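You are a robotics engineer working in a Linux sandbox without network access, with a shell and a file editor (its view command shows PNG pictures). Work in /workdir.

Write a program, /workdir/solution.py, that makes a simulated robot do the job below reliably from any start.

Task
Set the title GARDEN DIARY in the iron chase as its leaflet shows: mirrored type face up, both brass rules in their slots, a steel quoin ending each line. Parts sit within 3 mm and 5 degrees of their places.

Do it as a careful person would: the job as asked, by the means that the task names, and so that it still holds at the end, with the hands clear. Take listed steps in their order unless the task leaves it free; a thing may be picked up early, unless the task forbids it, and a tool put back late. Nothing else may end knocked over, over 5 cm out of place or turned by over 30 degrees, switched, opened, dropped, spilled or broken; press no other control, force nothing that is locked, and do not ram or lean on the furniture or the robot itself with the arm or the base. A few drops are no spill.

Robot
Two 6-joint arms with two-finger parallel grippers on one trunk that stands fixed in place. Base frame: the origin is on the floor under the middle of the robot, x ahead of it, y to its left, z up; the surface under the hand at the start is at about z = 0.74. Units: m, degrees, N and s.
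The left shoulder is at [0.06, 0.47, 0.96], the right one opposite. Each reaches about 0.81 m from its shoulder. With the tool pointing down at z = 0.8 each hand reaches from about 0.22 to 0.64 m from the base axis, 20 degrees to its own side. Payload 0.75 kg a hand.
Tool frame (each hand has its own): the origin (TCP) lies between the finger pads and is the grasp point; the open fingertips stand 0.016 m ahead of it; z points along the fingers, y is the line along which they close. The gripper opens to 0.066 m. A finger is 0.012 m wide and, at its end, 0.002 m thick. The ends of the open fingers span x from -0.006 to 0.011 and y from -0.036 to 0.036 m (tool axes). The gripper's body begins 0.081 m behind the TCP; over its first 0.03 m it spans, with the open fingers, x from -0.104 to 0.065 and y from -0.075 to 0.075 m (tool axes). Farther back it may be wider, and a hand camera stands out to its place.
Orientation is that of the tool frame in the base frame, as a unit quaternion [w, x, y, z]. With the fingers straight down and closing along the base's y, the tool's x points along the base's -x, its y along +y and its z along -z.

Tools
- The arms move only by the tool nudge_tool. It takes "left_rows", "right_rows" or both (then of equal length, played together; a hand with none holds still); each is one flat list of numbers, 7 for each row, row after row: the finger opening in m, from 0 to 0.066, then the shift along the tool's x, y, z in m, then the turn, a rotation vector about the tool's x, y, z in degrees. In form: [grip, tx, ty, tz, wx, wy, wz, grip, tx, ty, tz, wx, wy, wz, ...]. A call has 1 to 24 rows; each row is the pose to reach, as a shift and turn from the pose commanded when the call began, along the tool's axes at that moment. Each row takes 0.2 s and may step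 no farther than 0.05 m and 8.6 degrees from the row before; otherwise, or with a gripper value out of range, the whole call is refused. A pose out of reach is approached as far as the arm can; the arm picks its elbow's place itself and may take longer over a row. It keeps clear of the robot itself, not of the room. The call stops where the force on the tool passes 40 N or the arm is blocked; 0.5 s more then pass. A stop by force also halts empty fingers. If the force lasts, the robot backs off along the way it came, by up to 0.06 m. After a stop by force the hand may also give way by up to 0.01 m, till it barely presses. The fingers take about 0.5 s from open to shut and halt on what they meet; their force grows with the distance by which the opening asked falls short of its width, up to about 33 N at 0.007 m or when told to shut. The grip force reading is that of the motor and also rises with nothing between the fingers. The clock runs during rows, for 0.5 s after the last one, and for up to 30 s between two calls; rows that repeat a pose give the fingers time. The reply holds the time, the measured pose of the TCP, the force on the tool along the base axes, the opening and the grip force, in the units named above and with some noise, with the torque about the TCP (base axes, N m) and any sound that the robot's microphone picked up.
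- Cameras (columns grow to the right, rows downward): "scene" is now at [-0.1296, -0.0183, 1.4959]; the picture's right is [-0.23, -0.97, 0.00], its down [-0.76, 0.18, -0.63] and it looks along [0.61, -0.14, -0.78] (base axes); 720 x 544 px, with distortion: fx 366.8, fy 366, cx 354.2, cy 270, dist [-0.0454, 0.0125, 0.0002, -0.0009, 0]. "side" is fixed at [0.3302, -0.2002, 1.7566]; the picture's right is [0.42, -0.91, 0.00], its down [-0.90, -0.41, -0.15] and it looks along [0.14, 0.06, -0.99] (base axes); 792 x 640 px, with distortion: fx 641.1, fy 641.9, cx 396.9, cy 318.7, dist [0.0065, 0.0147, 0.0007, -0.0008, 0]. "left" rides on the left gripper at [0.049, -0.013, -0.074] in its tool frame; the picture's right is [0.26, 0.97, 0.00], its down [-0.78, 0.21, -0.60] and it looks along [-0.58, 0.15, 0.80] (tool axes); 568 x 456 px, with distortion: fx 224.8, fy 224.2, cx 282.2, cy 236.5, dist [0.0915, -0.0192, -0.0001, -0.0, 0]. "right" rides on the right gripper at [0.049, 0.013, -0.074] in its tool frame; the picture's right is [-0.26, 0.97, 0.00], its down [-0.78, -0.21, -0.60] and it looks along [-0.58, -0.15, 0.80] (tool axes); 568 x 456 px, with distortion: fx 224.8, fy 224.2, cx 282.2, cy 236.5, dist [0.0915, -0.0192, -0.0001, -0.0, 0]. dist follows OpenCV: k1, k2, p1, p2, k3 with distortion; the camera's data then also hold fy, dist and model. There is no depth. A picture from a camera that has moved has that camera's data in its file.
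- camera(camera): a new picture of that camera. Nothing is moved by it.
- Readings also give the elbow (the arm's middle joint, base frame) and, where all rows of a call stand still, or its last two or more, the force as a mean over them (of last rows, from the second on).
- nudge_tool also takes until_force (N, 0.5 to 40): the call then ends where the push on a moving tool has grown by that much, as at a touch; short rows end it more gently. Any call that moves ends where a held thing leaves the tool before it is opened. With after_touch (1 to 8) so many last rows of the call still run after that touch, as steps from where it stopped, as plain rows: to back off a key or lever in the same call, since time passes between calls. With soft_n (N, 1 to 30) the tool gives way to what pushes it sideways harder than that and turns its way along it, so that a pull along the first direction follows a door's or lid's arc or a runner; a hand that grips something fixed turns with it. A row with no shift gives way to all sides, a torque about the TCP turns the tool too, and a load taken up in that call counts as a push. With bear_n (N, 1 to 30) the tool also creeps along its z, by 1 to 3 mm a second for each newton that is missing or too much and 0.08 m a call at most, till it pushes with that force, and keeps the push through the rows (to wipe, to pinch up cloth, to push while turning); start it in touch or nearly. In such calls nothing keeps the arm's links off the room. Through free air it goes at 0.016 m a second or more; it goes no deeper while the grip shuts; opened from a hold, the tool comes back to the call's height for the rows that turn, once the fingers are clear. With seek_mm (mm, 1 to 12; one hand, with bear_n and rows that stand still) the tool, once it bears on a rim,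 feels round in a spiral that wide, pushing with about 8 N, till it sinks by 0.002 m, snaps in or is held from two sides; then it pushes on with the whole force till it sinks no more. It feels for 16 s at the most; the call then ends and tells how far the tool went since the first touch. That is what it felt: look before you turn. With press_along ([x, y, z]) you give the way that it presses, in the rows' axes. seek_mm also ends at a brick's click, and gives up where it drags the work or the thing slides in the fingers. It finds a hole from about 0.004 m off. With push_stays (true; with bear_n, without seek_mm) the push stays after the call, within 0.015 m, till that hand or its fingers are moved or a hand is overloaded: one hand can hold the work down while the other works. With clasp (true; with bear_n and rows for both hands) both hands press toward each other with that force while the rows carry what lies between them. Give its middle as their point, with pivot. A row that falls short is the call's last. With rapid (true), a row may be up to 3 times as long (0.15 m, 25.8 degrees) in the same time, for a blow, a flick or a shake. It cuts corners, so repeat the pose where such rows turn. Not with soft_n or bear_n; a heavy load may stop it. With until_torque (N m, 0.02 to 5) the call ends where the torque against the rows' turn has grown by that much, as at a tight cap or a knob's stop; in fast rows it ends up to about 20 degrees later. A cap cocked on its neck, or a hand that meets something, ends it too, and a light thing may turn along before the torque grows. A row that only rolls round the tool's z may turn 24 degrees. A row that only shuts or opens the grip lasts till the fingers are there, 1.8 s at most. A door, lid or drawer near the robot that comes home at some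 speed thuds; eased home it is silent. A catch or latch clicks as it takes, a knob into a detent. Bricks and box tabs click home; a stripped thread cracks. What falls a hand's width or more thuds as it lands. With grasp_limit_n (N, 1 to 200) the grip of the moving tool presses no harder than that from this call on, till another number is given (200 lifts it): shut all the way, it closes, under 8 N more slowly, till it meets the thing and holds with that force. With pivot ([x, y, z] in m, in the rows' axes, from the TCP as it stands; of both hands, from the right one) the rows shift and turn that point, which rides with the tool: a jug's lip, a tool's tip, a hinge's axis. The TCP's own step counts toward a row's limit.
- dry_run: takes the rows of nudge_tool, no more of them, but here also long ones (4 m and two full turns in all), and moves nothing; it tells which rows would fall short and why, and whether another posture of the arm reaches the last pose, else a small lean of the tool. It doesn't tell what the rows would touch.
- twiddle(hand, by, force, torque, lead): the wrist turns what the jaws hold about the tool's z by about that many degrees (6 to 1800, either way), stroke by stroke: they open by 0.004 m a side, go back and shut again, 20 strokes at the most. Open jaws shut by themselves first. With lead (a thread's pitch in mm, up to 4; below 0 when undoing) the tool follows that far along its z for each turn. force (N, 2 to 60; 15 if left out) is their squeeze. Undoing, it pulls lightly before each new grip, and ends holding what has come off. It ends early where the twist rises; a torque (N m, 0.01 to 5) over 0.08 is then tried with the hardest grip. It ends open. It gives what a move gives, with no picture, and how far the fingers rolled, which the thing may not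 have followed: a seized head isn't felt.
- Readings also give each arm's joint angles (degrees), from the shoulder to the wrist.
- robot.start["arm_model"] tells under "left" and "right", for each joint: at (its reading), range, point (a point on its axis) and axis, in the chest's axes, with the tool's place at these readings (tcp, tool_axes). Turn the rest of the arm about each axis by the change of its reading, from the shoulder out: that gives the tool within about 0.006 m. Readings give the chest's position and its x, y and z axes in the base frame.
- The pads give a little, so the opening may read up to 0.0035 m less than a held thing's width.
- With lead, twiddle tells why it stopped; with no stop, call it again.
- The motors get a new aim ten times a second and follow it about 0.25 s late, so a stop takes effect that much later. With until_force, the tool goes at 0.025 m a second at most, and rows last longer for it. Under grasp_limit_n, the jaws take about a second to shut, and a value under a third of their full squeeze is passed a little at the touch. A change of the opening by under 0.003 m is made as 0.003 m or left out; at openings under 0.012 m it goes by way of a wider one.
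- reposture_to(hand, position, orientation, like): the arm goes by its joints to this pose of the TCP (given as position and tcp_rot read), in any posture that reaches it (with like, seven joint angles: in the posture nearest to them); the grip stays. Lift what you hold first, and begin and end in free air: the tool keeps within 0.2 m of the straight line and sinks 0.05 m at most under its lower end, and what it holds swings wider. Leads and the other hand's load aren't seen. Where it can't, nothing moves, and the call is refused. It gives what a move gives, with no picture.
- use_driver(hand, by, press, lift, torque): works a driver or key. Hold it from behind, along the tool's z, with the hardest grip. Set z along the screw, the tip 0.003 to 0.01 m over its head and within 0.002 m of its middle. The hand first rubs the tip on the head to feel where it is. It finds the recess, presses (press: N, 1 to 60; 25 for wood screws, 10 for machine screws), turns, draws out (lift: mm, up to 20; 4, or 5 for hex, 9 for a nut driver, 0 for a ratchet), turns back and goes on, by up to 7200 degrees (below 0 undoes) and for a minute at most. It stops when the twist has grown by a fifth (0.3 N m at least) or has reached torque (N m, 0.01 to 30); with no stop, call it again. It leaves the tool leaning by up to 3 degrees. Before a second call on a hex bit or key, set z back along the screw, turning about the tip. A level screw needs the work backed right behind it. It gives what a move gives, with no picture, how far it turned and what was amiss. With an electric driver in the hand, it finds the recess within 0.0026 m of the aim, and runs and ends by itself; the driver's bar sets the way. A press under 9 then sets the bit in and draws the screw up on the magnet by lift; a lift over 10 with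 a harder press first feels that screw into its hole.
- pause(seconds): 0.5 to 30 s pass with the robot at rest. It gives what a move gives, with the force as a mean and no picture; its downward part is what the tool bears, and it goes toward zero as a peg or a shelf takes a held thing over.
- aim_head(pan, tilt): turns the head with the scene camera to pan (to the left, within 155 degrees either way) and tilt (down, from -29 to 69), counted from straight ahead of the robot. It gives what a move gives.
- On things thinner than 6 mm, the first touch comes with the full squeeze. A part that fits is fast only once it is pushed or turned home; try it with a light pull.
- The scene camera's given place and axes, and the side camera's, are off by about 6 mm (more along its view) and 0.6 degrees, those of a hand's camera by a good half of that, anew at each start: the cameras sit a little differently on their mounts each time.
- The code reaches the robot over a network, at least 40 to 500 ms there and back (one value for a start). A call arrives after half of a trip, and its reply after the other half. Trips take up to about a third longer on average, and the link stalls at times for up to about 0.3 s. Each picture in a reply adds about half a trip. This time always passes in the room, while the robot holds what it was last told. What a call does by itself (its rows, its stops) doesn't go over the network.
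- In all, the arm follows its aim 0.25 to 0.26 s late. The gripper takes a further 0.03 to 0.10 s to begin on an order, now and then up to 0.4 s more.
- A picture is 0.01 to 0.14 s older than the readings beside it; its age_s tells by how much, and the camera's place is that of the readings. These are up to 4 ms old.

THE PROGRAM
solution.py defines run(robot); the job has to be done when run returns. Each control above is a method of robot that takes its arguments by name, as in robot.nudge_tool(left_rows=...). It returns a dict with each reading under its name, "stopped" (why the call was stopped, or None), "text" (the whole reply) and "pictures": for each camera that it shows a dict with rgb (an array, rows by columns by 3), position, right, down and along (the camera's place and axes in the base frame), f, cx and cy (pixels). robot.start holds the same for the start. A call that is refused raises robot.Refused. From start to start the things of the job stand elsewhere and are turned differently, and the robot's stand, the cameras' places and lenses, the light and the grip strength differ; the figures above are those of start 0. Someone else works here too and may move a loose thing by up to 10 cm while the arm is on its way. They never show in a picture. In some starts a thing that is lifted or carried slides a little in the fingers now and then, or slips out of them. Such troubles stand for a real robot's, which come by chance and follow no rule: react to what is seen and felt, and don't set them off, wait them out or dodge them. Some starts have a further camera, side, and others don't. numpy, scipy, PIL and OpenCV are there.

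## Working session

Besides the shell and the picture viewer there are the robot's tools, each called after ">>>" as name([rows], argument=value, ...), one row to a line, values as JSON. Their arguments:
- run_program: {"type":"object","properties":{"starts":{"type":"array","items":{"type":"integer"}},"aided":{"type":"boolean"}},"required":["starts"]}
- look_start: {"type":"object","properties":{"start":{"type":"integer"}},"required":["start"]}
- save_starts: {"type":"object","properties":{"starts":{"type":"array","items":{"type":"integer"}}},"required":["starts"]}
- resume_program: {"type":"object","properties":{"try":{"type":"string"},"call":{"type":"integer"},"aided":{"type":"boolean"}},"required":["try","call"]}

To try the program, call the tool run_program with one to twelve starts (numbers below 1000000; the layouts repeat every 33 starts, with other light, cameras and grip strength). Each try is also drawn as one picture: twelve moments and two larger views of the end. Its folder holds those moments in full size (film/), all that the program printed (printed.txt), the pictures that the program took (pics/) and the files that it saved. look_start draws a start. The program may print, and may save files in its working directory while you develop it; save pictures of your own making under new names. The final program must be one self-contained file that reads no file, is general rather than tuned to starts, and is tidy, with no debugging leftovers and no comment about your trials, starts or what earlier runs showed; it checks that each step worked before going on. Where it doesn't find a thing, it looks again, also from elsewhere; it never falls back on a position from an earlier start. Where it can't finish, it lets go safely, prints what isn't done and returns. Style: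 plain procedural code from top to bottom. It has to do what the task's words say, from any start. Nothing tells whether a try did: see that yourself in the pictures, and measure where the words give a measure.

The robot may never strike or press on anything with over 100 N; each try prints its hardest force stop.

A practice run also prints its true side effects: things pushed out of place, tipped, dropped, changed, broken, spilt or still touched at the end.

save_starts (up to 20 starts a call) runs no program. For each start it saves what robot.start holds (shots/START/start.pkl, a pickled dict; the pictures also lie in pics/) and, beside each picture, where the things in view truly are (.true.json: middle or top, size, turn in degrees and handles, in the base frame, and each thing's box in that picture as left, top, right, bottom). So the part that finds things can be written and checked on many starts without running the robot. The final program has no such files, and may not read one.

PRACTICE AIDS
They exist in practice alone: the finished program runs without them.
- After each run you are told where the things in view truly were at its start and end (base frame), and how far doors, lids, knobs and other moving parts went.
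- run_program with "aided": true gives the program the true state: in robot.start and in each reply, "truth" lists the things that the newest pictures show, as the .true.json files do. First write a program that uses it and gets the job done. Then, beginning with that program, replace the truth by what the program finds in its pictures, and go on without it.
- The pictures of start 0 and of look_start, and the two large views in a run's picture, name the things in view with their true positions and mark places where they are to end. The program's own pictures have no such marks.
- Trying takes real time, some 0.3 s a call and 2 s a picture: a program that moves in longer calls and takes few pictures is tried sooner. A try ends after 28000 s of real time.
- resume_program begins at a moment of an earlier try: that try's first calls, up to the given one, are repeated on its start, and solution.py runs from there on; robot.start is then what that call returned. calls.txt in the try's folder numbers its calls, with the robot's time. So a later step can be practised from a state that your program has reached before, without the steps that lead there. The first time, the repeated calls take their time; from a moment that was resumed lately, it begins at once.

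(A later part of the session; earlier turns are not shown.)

```bash
cd /workdir && cat build.sh && wc -l src/*.py dev/*.py && cat src/00_head.py src/10_geometry.py
```

```text
#!/bin/bash
# build.sh            -> final program ; build.sh dev [experiment.py] -> with logging
cd /workdir
python - "$@" <<'P'
import glob,sys
s='\n\n'.join(open(f).read() for f in sorted(glob.glob('src/*.py')))
if len(sys.argv)>1:
    s+=open('dev/tail.py').read()
    if len(sys.argv)>2: s+='\n'+open(sys.argv[2]).read()
    s+='\nrun = _wrap(run)\n'
open('solution.py','w').write(s);compile(s,'s','exec')
P
   77 src/00_head.py
   90 src/10_geometry.py
  177 src/20_models.py
   90 src/30_find.py
  275 src/40_arm.py
  177 src/50_survey.py
  127 src/60_handling.py
  118 src/70_chase.py
   93 src/80_setting.py
   64 src/90_run.py
   13 dev/crop.py
    6 dev/embed.py
   87 dev/fit.py
   87 dev/kin.py
    5 dev/load.py
   15 dev/logs.py
   13 dev/ov.py
    8 dev/pics.py
   12 dev/plot.py
   56 dev/tail.py
   26 dev/tr.py
   17 dev/vis.py
 1633 total
"""Sets the title GARDEN DIARY in the iron chase: mirrored type, two brass rules and two steel quoins.

The head camera finds the chase and the trays. Each arm calibrates itself on the type that its own camera sees.
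The right hand draws the chase into its reach and sets every part; what it cannot reach, a hand first brings to a
clear spot on the table. Lengths are in metres and angles in degrees, except joint angles and twists (radians).
"""
import functools

import cv2
import numpy as np
from scipy.ndimage import gaussian_filter1d, maximum_filter
from scipy.optimize import least_squares
from scipy.spatial.transform import Rotation

# The title as the leaflet shows it. Mirrored type runs from the right end of a line to the left.
LINES = (("G", "A", "R", "D", "E", "N", "quoin"), ("leaf", "D", "I", "A", "R", "Y", "leaf", "quoin"))

# The parts' bodies (along the line, across it, height) and the outlines of their reliefs in tenths of a millimetre.
WIDTHS = {"G": 0.0244, "A": 0.0275, "R": 0.0199, "D": 0.0229, "E": 0.0183, "N": 0.0261, "I": 0.0129, "Y": 0.0215,
          "leaf": 0.0170, "quoin": 0.0220}
SIZE = {**{kind: (width, 0.032, 0.0206) for kind, width in WIDTHS.items()},
        "quoin": (0.022, 0.032, 0.021), "rule": (0.150, 0.008, 0.023)}
LETTERS = tuple("GARDENIY")
EITHER_WAY = ("N", "I", "leaf", "quoin", "rule")   # these look the same after a half turn
RELIEF = 0.0024
GLYPHS = {
    "G": "-84 121 -59 131 -25 139 24 137 65 121 94 89 110 42 113 -19 100 -75 77 -107 51 -127 13 -137 -40 -135 -91 "
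         "-121 -92 -35 -111 -26 -110 -11 -15 -11 -15 -26 -41 -33 -40 -109 -19 -115 6 -114 28 -105 45 -83 59 -42 60 "
         "23 51 70 31 104 -5 115 -42 109 -66 93 -69 61 -85 58",
    "A": "-26 138 26 138 109 -113 126 -122 126 -137 54 -137 57 -122 84 -115 63 -48 -25 -48 -47 -115 -23 -122 -20 "
         "-137 -127 -137 -127 -123 -109 -115 / 17 87 57 -23 -18 -23",
    "R": "-15 137 87 137 89 121 69 111 69 -113 87 -122 88 -137 8 -137 11 -121 30 -115 29 -21 10 -25 -34 -137 -89 "
         "-137 -86 -121 -69 -114 -29 -19 -52 8 -60 47 -58 88 -45 118 / 30 113 29 1 -5 5 -19 28 -20 86 -8 109",
    "D": "-17 137 101 137 103 122 78 110 78 -113 101 -121 103 -136 -23 -137 -58 -123 -84 -97 -101 -43 -103 32 -91 "
         "82 -75 106 -52 126 / 29 113 29 -113 -13 -113 -34 -99 -47 -69 -51 -18 -50 34 -44 65 -33 89 -11 108",
    "E": "-70 138 80 138 79 121 59 112 59 -113 79 -122 81 -138 -78 -137 -81 -60 -69 -61 -58 -112 15 -113 16 -10 "
         "-27 -10 -34 -39 -46 -41 -46 44 -34 44 -28 16 16 15 15 112 -50 111 -58 67 -70 67",
    "N": "-117 137 -37 136 -39 120 -68 112 -67 -34 43 136 121 137 118 120 92 111 91 -115 117 -123 117 -138 38 -137 "
         "42 -123 70 -115 69 75 -68 -135 -90 -139 -89 111 -117 121",
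    "I": "-53 135 50 137 49 119 27 112 27 -116 49 -122 49 -137 -52 -137 -50 -122 -25 -114 -25 111 -50 120",
    "Y": "-97 139 -32 138 -35 122 -55 112 -16 5 23 112 1 121 0 139 93 140 96 122 77 113 21 -27 21 -112 48 -121 52 "
         "-137 -55 -138 -52 -121 -25 -113 -24 -27 -77 111 -97 123",
    "leaf": "0 133 47 70 67 -1 47 -74 0 -135 -46 -72 -64 0 -45 71",
}

# The chase: distances from its middle, and heights over the table.
OUTER, INNER = (0.0960, 0.0799), (0.0820, 0.0668)
CHANNEL, SLOT, SLOT_END = (0.01105, 0.0438), (0.0581, 0.0668), 0.0757
BED, STRIP, FRAME = 0.006, 0.0157, 0.016
TABLE, TABLE_EDGE = 0.74, 0.23
TRAY, TRAY_FLOOR, TRAY_RIM = (0.290, 0.228), 0.004, 0.011

# Rough colours, as (top, side) for the solids. The sides of steel mirror the ground.
TABLE_COLOUR, TRAY_COLOUR = (195, 150, 90), (105, 68, 45)
BOXWOOD, INK, GREEN = ((200, 160, 95), (125, 92, 46)), ((70, 66, 62), (40, 35, 30)), ((70, 120, 55), (35, 60, 28))
STEEL, BRASS = ((190, 186, 180), None), ((175, 125, 32), (78, 42, 8))
IRON, FURNITURE = ((75, 72, 68), (26, 25, 23)), ((130, 82, 52), (50, 28, 14))
BED_COLOURS = ((185, 178, 160), (40, 40, 40))

# A finger in the tool's frame, y counted outward from the opening: five points round the outline of its end
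# (inner face, tip, back), and points that enclose the rest of it.
FINGER_END = np.array([[-10.0, 2.3, -10.0], [-1.05, -0.1, 15.6], [8.9, -0.1, 15.6], [8.9, 2.0, 15.6], [14.1, 12.8, -10.0]]) / 1000
FINGER_ROOT = np.array([[-34, 7, -75], [22, 6, -48], [22, 30, -48], [22, 30, -75], [22, 6, -75]]) / 1000
KNUCKLE = np.array([[x, y, z] for x in (-5, 29) for y in (5, 30) for z in (-42, -62)]) / 1000
PINCH = np.array([0.004, 0.0, 0.0156])   # the middle between the fingertips' edges
OPEN = 0.066

HANDS = ("right", "left")
PARK = {"right": (0.30, -0.50, 1.0), "left": (0.30, 0.45, 1.0)}    # out of the head camera's way
ASIDE = {"right": (0.36, -0.38, 0.88), "left": (0.34, 0.30, 0.92)}   # out of the other hand's way
CARRY = TABLE + 0.068   # height of the fingertips between two places
HOVER = 0.035           # how far over a grasp the hand takes its last look
GRIP_HEIGHT = 0.0132    # fingertips over the foot of a held part
DOWN = np.diag([-1.0, 1.0, -1.0, 1.0])   # fingers straight down, the camera on the robot's side

ARMS = {}    # for each hand: its model, its calibration and its present state
WORLD = {}   # the robot, and what is known of the table
# ---------------------------------------------------------------- geometry

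def turn(vector):
    """Rotation matrix of a rotation vector in radians."""
    return cv2.Rodrigues(np.array(vector, float))[0]


def about(axis, degrees):
    return turn(np.eye(3)["xyz".index(axis)] * np.radians(degrees))


def pose(rotation=np.eye(3), position=(0, 0, 0)):
    T = np.eye(4)
    T[:3, :3], T[:3, 3] = rotation, position
    return T


def shift(x=0.0, y=0.0, z=0.0):
    return pose(position=(x, y, z))


def spin(axis, degrees):
    return pose(about(axis, degrees))


def flat(x, y, z, yaw=0.0):
    return pose(about("z", yaw), (x, y, z))


def yaw_of(T):
    return np.degrees(np.arctan2(T[1, 0] - T[0, 1], T[0, 0] + T[1, 1]))


def lean_of(T):
    return np.degrees(np.arccos(np.clip(T[2, 2], -1, 1)))


def wrap(degrees, period=360.0):
    return (degrees + period / 2) % period - period / 2


def inverse(T):
    return pose(T[:3, :3].T, -T[:3, :3].T @ T[:3, 3])


def apply(T, points):
    return np.asarray(points) @ T[:3, :3].T + T[:3, 3]


def twist(T):
    """A pose as six numbers: its shift and its rotation vector."""
    return np.r_[T[:3, 3], Rotation.from_matrix(T[:3, :3]).as_rotvec()]


def untwist(six):
    return pose(turn(six[3:]), six[:3])


def apart(A, B):
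    """Distance between two poses, seen from above."""
    return np.linalg.norm(A[:2, 3] - B[:2, 3])


def squared_up(matrix):
    u, _, v = np.linalg.svd(matrix)
    return u @ v


def project(view, points):
    """Pixels of points that are given in the camera's frame."""
    depth = np.maximum(points[..., 2], 1e-4)
    x, y = points[..., 0] / depth, points[..., 1] / depth
    k1, k2, p1, p2, k3 = view["dist"]
    r2 = np.minimum(x * x + y * y, 3.5)
    scale = 1 + r2 * (k1 + r2 * (k2 + r2 * k3))
    return np.stack([view["f"] * (x * scale + 2 * p1 * x * y + p2 * (r2 + 2 * x * x)) + view["cx"],
                     view["fy"] * (y * scale + 2 * p2 * x * y + p1 * (r2 + 2 * y * y)) + view["cy"]], -1)


def rays(view, pixels):
    """Directions of pixels in the camera's frame."""
    lens = np.array([[view["f"], 0, view["cx"]], [0, view["fy"], view["cy"]], [0, 0, 1]])
    plane = cv2.undistortPointsIter(np.array(pixels, float).reshape(-1, 1, 2), lens, np.array(view["dist"], float),
                                    None, None, (cv2.TERM_CRITERIA_COUNT, 10, 0)).reshape(-1, 2)
    return np.c_[plane, np.ones(len(plane))]


def sample(image, pixels, outside=0):
    pixels = pixels.astype(np.float32)
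    return cv2.remap(image, pixels[..., 0], pixels[..., 1], cv2.INTER_LINEAR, borderValue=outside)
```

```bash
cd /workdir && cat src/20_models.py src/30_find.py
```

```text
# ---------------------------------------------------------------- models of the things

def block(low, high, colours, relief=None):
    """A box with a top and a side colour; a relief is a box cut to the outline of a glyph."""
    low, high = np.array(low, float), np.array(high, float)
    return dict(T=shift(*(low + high) / 2), half=(high - low) / 2, colours=colours, relief=relief)


def placed(model, T):
    return [dict(box, T=T @ box["T"]) for box in model]


def glyph_outlines(kind):
    return [np.array(loop.split(), float).reshape(-1, 2) * 1e-4 for loop in GLYPHS[kind].split("/")]


@functools.cache
def glyph_stencil(kind):
    """The glyph as a picture of 0.1 mm pixels, indexed by [y, x], its middle at [200, 200]."""
    loops = [np.round(loop * 1e4 + 200).astype(np.int32) for loop in glyph_outlines(kind)]
    return cv2.fillPoly(np.zeros((401, 401), np.uint8), loops, 1)


def part_model(kind):
    """A part's frame has its origin in the middle of the foot, x along the line and y toward the glyph's head."""
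    x, y, z = SIZE[kind]
    body = block([-x / 2, -y / 2, 0], [x / 2, y / 2, z], {"quoin": STEEL, "rule": BRASS}.get(kind, BOXWOOD))
    if kind not in GLYPHS:
        return [body]
    return [body, block([-x / 2, -y / 2, z], [x / 2, y / 2, z + RELIEF], GREEN if kind == "leaf" else INK, kind)]


def chase_model():
    """The chase's frame has its origin on the table under its middle, x along the lines and y toward the first line."""
    model = [block([-INNER[0], -INNER[1], 0], [*INNER, BED], BED_COLOURS),
             block([-INNER[0], -CHANNEL[0], 0], [INNER[0], CHANNEL[0], STRIP], FURNITURE),
             block([INNER[0], -OUTER[1], 0], [*OUTER, FRAME], IRON),
             block([-INNER[0], INNER[1], 0], [INNER[0], OUTER[1], FRAME], IRON),
             block([-INNER[0], CHANNEL[1], 0], [INNER[0], SLOT[0], STRIP], FURNITURE),
             block([SLOT_END, SLOT[0], 0], [INNER[0], SLOT[1], STRIP], FURNITURE),
             block([-INNER[0], SLOT[0], 0], [-SLOT_END, SLOT[1], STRIP], FURNITURE)]
    return model + placed(model[2:], spin("z", 180))


def tray_model():
    return [block([-TRAY[0] / 2, -TRAY[1] / 2, 0], [TRAY[0] / 2, TRAY[1] / 2, TRAY_RIM], (TRAY_COLOUR, TRAY_COLOUR))]


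def cast(eye, directions, model, ground):
    """The colours that rays from the eye meet in a model."""
    nearest = np.full(len(directions), np.inf)
    colours = np.tile(np.array(ground, float), (len(directions), 1))
    for box in model:
        start, along = apply(inverse(box["T"]), eye), directions @ box["T"][:3, :3] + 1e-12
        middle, reach = -start / along, box["half"] / np.abs(along)
        entries = middle - reach
        entry, leave = entries.max(1), (middle + reach).min(1)
        hit = np.flatnonzero((entry < leave) & (entry > 0) & (entry < nearest))
        side = entries[hit, 2] < entry[hit]
        if box["relief"]:
            depths = np.linspace(entry[hit], leave[hit], 5)
            cells = np.round((start[:2] + depths[..., None] * along[hit, :2]) * 1e4).astype(int) + 200
            inside = glyph_stencil(box["relief"])[cells[..., 1], cells[..., 0]] > 0
            hit, side = hit[inside.any(0)], (side | ~inside[0])[inside.any(0)]
        nearest[hit] = entry[hit]
        top, flank = box["colours"]
        colours[hit] = np.where(side[:, None], flank or 0.7 * np.array(ground), top)
    return colours


def edge_points(model, spacing):
    """Points along all edges of a model, and the edges' directions there."""
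    points, directions = [], []
    for box in model:
        x, y, z = box["half"]
        loops = glyph_outlines(box["relief"]) if box["relief"] else [np.array([[x, y], [-x, y], [-x, -y], [x, -y]])]
        edges = [([*a, level], [*b, level]) for loop in loops for a, b in zip(loop, np.roll(loop, 1, 0)) for level in (z, -z)]
        if not box["relief"]:
            edges += [([*corner, z], [*corner, -z]) for corner in loops[0]]
        for a, b in apply(box["T"], np.array(edges)):
            length = np.linalg.norm(b - a)
            count = int(length / spacing + 0.3)
            points += [a + (b - a) * (i + 0.5) / count for i in range(count)]
            directions += [(b - a) / length] * count
    return np.array(points), np.array(directions)


# ---------------------------------------------------------------- fitting a model to a picture

PROFILE = 3.0   # pixels on each side of an edge that are compared


def brightness(colours):
    return np.log(colours[..., 0] + 25)


def greyness(colours):
    """High on iron, steel and ink, low on wood."""
    return (colours[..., 2] + 8) / (colours[..., 0] + 8)


def yellowness(colours):
    """High on brass, also where it glares."""
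    return np.maximum((colours[..., 1] - colours[..., 2]) / (colours[..., 1] + 15), (colours[..., 1] - 150) / 130)


def outlined(colours, model):
    """What shows a model's edges best: its colours, or of a metal, which mirrors the room, only the hue."""
    hue = {BRASS: yellowness, STEEL: greyness}.get(model[0]["colours"])
    return colours if hue is None else 300 * np.maximum(hue(colours), 0)[..., None]


def match_edges(view, T, edges, scene, ground, reach):
    """Finds a model's visible edges within reach pixels of where the pose T (in the camera's frame) puts them.

    Returns the points found, their pixels, the edges' normals in the picture and how many points were sought."""
    points, directions = edges
    seen = apply(T, points)
    pixels = project(view, seen)
    along = project(view, apply(T, points + 1e-4 * directions)) - pixels
    along /= np.linalg.norm(along, axis=1, keepdims=True) + 1e-12
    normals = np.c_[-along[:, 1], along[:, 0]]
    back = inverse(T)

    def across(keep, offsets):
        return pixels[keep, None] + np.asarray(offsets)[None, :, None] * normals[keep, None]

    def expected(keep, offsets):
        colours = cast(back[:3, 3], rays(view, across(keep, offsets)) @ back[:3, :3].T, scene, ground)
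        return outlined(colours.reshape(len(keep), len(offsets), 3), scene)

    keep = np.flatnonzero((seen[:, 2] > 0.02) & (np.hypot(seen[:, 0], seen[:, 1]) < 1.7 * seen[:, 2]))
    if len(keep):
        keep = keep[sample(view["open"], across(keep, [-PROFILE - 1, 0, PROFILE + 1])).min(1) > 0]
    if len(keep):
        keep = keep[np.ptp(expected(keep, [-0.35, 0.35]), axis=1).max(1) > 25]
    if not len(keep):
        return points[:0], pixels[:0], normals[:0], 0
    wanted = expected(keep, np.arange(-PROFILE - 2, PROFILE + 2.01, 0.25) + 1e-3)
    wanted = np.sqrt(gaussian_filter1d(wanted ** 2, 4.0, axis=1))[:, 8:-8:2].transpose(0, 2, 1)
    wanted -= wanted.mean(2, keepdims=True)
    line = across(keep, np.arange(-PROFILE - reach, PROFILE + reach + 0.01, 0.5))
    real = outlined(sum(sample(view["image"], line + side * along[keep, None]) for side in (-1, 0, 1)) / 3, scene)
    real = np.lib.stride_tricks.sliding_window_view(real, wanted.shape[2], axis=1)
    real = real - real.mean(3, keepdims=True)
    strength = np.sqrt((wanted ** 2).sum((1, 2)))[:, None] + 1e-6
    score = np.einsum("kscw,kcw->ks", real, wanted) / strength / np.sqrt((real ** 2).sum((2, 3)) + (0.15 * strength) ** 2)
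    best = score[:, 1:-1].argmax(1) + 1
    before, peak, after = (score[np.arange(len(keep)), best + i] for i in (-1, 0, 1))
    offset = (best + np.clip(0.5 * (before - after) / np.minimum(before - 2 * peak + after, -1e-9), -1, 1)) * 0.5 - reach
    good = (peak > 0.75) & (peak >= before) & (peak >= after)
    return points[keep][good], (pixels[keep] + offset[:, None] * normals[keep])[good], normals[keep][good], len(keep)


def fit_model(view, guess, model, leeway, reaches, around=(), ground=TABLE_COLOUR, spacing=0.0015):
    """Refines a model's pose in the camera's frame; leeway is how far the guess may be off, as a twist.

    Returns the pose, the share of the visible edges that agree, their number and the pose's information matrix."""
    edges, T = edge_points(model, spacing), guess
    prior = np.diag(1 / np.square(leeway))
    for reach in reaches:
        points, pixels, normals, sought = match_edges(view, T, edges, [*model, *around], ground, reach)
        if len(points) < 8:
            return dict(T=guess, share=0.0, count=0, information=np.zeros((6, 6)))

        def misses(T):
            return ((project(view, apply(T, points)) - pixels) * normals).sum(1)

        for _ in range(5):
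            miss = misses(T)
            slope = np.stack([(misses(T @ untwist(step)) - miss) / 1e-5 for step in np.eye(6) * 1e-5], 1)
            spread = max(0.6, 0.4 * (reach - 1), 1.5 * np.median(np.abs(miss)))
            weight = 1 / (1 + (miss / spread) ** 2) ** 2 / spread ** 2
            information = slope.T @ (slope * weight[:, None])
            T = T @ untwist(-np.linalg.solve(information + prior, slope.T @ (weight * miss) + prior @ twist(inverse(guess) @ T)))
    count = int((np.abs(misses(T)) < 0.8).sum())
    return dict(T=T, share=count / sought, count=count, information=information)
# ---------------------------------------------------------------- finding things in a picture

def grid(xs, ys, z):
    return np.stack([*np.meshgrid(xs, ys), np.full((len(ys), len(xs)), z)], -1)


def overhead(view, xs, ys, z):
    """A level plane as seen from straight above, indexed by [y, x], and where the picture shows it."""
    points = apply(inverse(view["T"]), grid(xs, ys, z))
    pixels = project(view, points)
    shown = (sample(view["open"], pixels) > 0) & (np.hypot(points[..., 0], points[..., 1]) < 1.7 * points[..., 2])
    return sample(view["image"], pixels), shown


@functools.cache
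def templates(kind, step):
    """A thing from above at many turns: its feature, the turns, the patterns and the weights of their pixels."""
    if kind == "chase":
        model, feature, rim, turns = chase_model(), greyness, 0.012, np.arange(0, 180, 3.0)
    elif kind == "tray":
        model, feature, rim, turns = tray_model(), brightness, 0.024, np.arange(0, 180, 3.0)
    elif kind in GLYPHS:
        model, feature, rim, turns = part_model(kind), greyness, 0.002, np.arange(0, 360, 10.0)
    elif kind == "quoin":
        model, feature, rim, turns = part_model(kind), greyness, 0.006, np.arange(0, 180, 7.5)
    else:
        model, feature, rim, turns = part_model(kind), yellowness, 0.010, np.arange(0, 180, 2.0)
    half = np.max([np.abs(box["T"][:2, 3]) + box["half"][:2] for box in model], 0) + rim
    radius = int(np.linalg.norm(half) / step) + 1
    fine = np.arange(-3 * radius, 3 * radius + 1) * step / 3
    points = grid(fine, fine, 0.0)
    colours = cast(np.array([0, 0, 10.0]), points.reshape(-1, 3) - [0, 0, 10.0], model, TABLE_COLOUR)
    weight = (np.abs(points[..., :2]) < half).all(-1).astype(np.float32)
    if kind == "chase":
        weight[(colours.reshape(points.shape) == BED_COLOURS[0]).all(-1) & (np.abs(points[..., 1]) < SLOT[0])] = 0
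    pattern = feature(colours.reshape(points.shape)).astype(np.float32)
    both = cv2.GaussianBlur(np.dstack([pattern * weight, weight]), (0, 0), 1.6)
    cells = grid(fine[::3], fine[::3], 0.0)
    turned = np.array([sample(both, (cells @ about("z", yaw))[..., :2] * 3 / step + 3 * radius) for yaw in turns])
    weights = (turned[..., 1] > 0.75).reshape(len(turns), -1).astype(np.float32)
    patterns = (turned[..., 0] / np.maximum(turned[..., 1], 0.1)).reshape(len(turns), -1)
    patterns = (patterns - (patterns * weights).sum(1, keepdims=True) / weights.sum(1, keepdims=True)) * weights
    return feature, turns, patterns / np.linalg.norm(patterns, axis=1, keepdims=True), weights


def scan(view, kinds, xs, ys, z, least):
    """Template search on a level plane. Returns the local best matches as (score, kind, x, y, yaw), best first."""
    step = round(xs[1] - xs[0], 5)
    colours, shown = overhead(view, xs, ys, z)
    matches = []
    if not shown.any():
        return matches
    for kind in kinds:
        feature, turns, patterns, weights = templates(kind, step)
        image = feature(colours)
        image = np.where(shown, image - np.median(image[shown]), 0).astype(np.float32)
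        size = int(round(patterns.shape[1] ** 0.5))
        spread = cv2.blur(image ** 2, (size // 2, size // 2)) - cv2.blur(image, (size // 2, size // 2)) ** 2
        if kind in ("rule", "quoin"):
            worth = image > 0.18
        else:
            worth = spread > 0.06 ** 2 if kind in GLYPHS else shown
        rows, columns = np.nonzero(worth & shown)
        windows = np.lib.stride_tricks.sliding_window_view(np.pad(image, size // 2), (size, size))
        best, which = np.zeros(image.shape), np.zeros(image.shape, int)
        for first in range(0, len(rows), 1000):
            at = rows[first:first + 1000], columns[first:first + 1000]
            patches = windows[at].reshape(len(at[0]), -1)
            area = weights.sum(1)
            variance = patches ** 2 @ weights.T - (patches @ weights.T) ** 2 / area
            score = patches @ patterns.T / np.sqrt(np.maximum(variance, 0) + area * 0.03 ** 2)
            best[at], which[at] = score.max(1), score.argmax(1)
        peaks = np.argwhere((best > least) & (best == maximum_filter(best, max(5, size // 3))))
        matches += [(best[i, j], kind, xs[j], ys[i], turns[which[i, j]]) for i, j in peaks]
    return sorted(matches, reverse=True)


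def finger_points(points, side, opening):
    return (points + [0, opening / 2, 0]) * [1, side, 1]


def past_fingers(view, mount, opening, margin):
    """The pixels of a hand's camera that its fingers leave free."""
    free = np.ones(view["rgb"].shape[:2], np.uint8)
    for side in (-1, 1):
        for piece in (np.vstack([FINGER_END, FINGER_ROOT]), KNUCKLE):
            corners = apply(inverse(mount), finger_points(piece, side, opening))
            lines = np.linspace(corners[:, None], corners[None], 6).reshape(-1, 3)
            cv2.fillConvexPoly(free, cv2.convexHull(project(view, lines).round().astype(np.int32)), 0)
    return cv2.erode(free, np.ones((2 * margin + 1,) * 2, np.uint8), borderValue=0)
```

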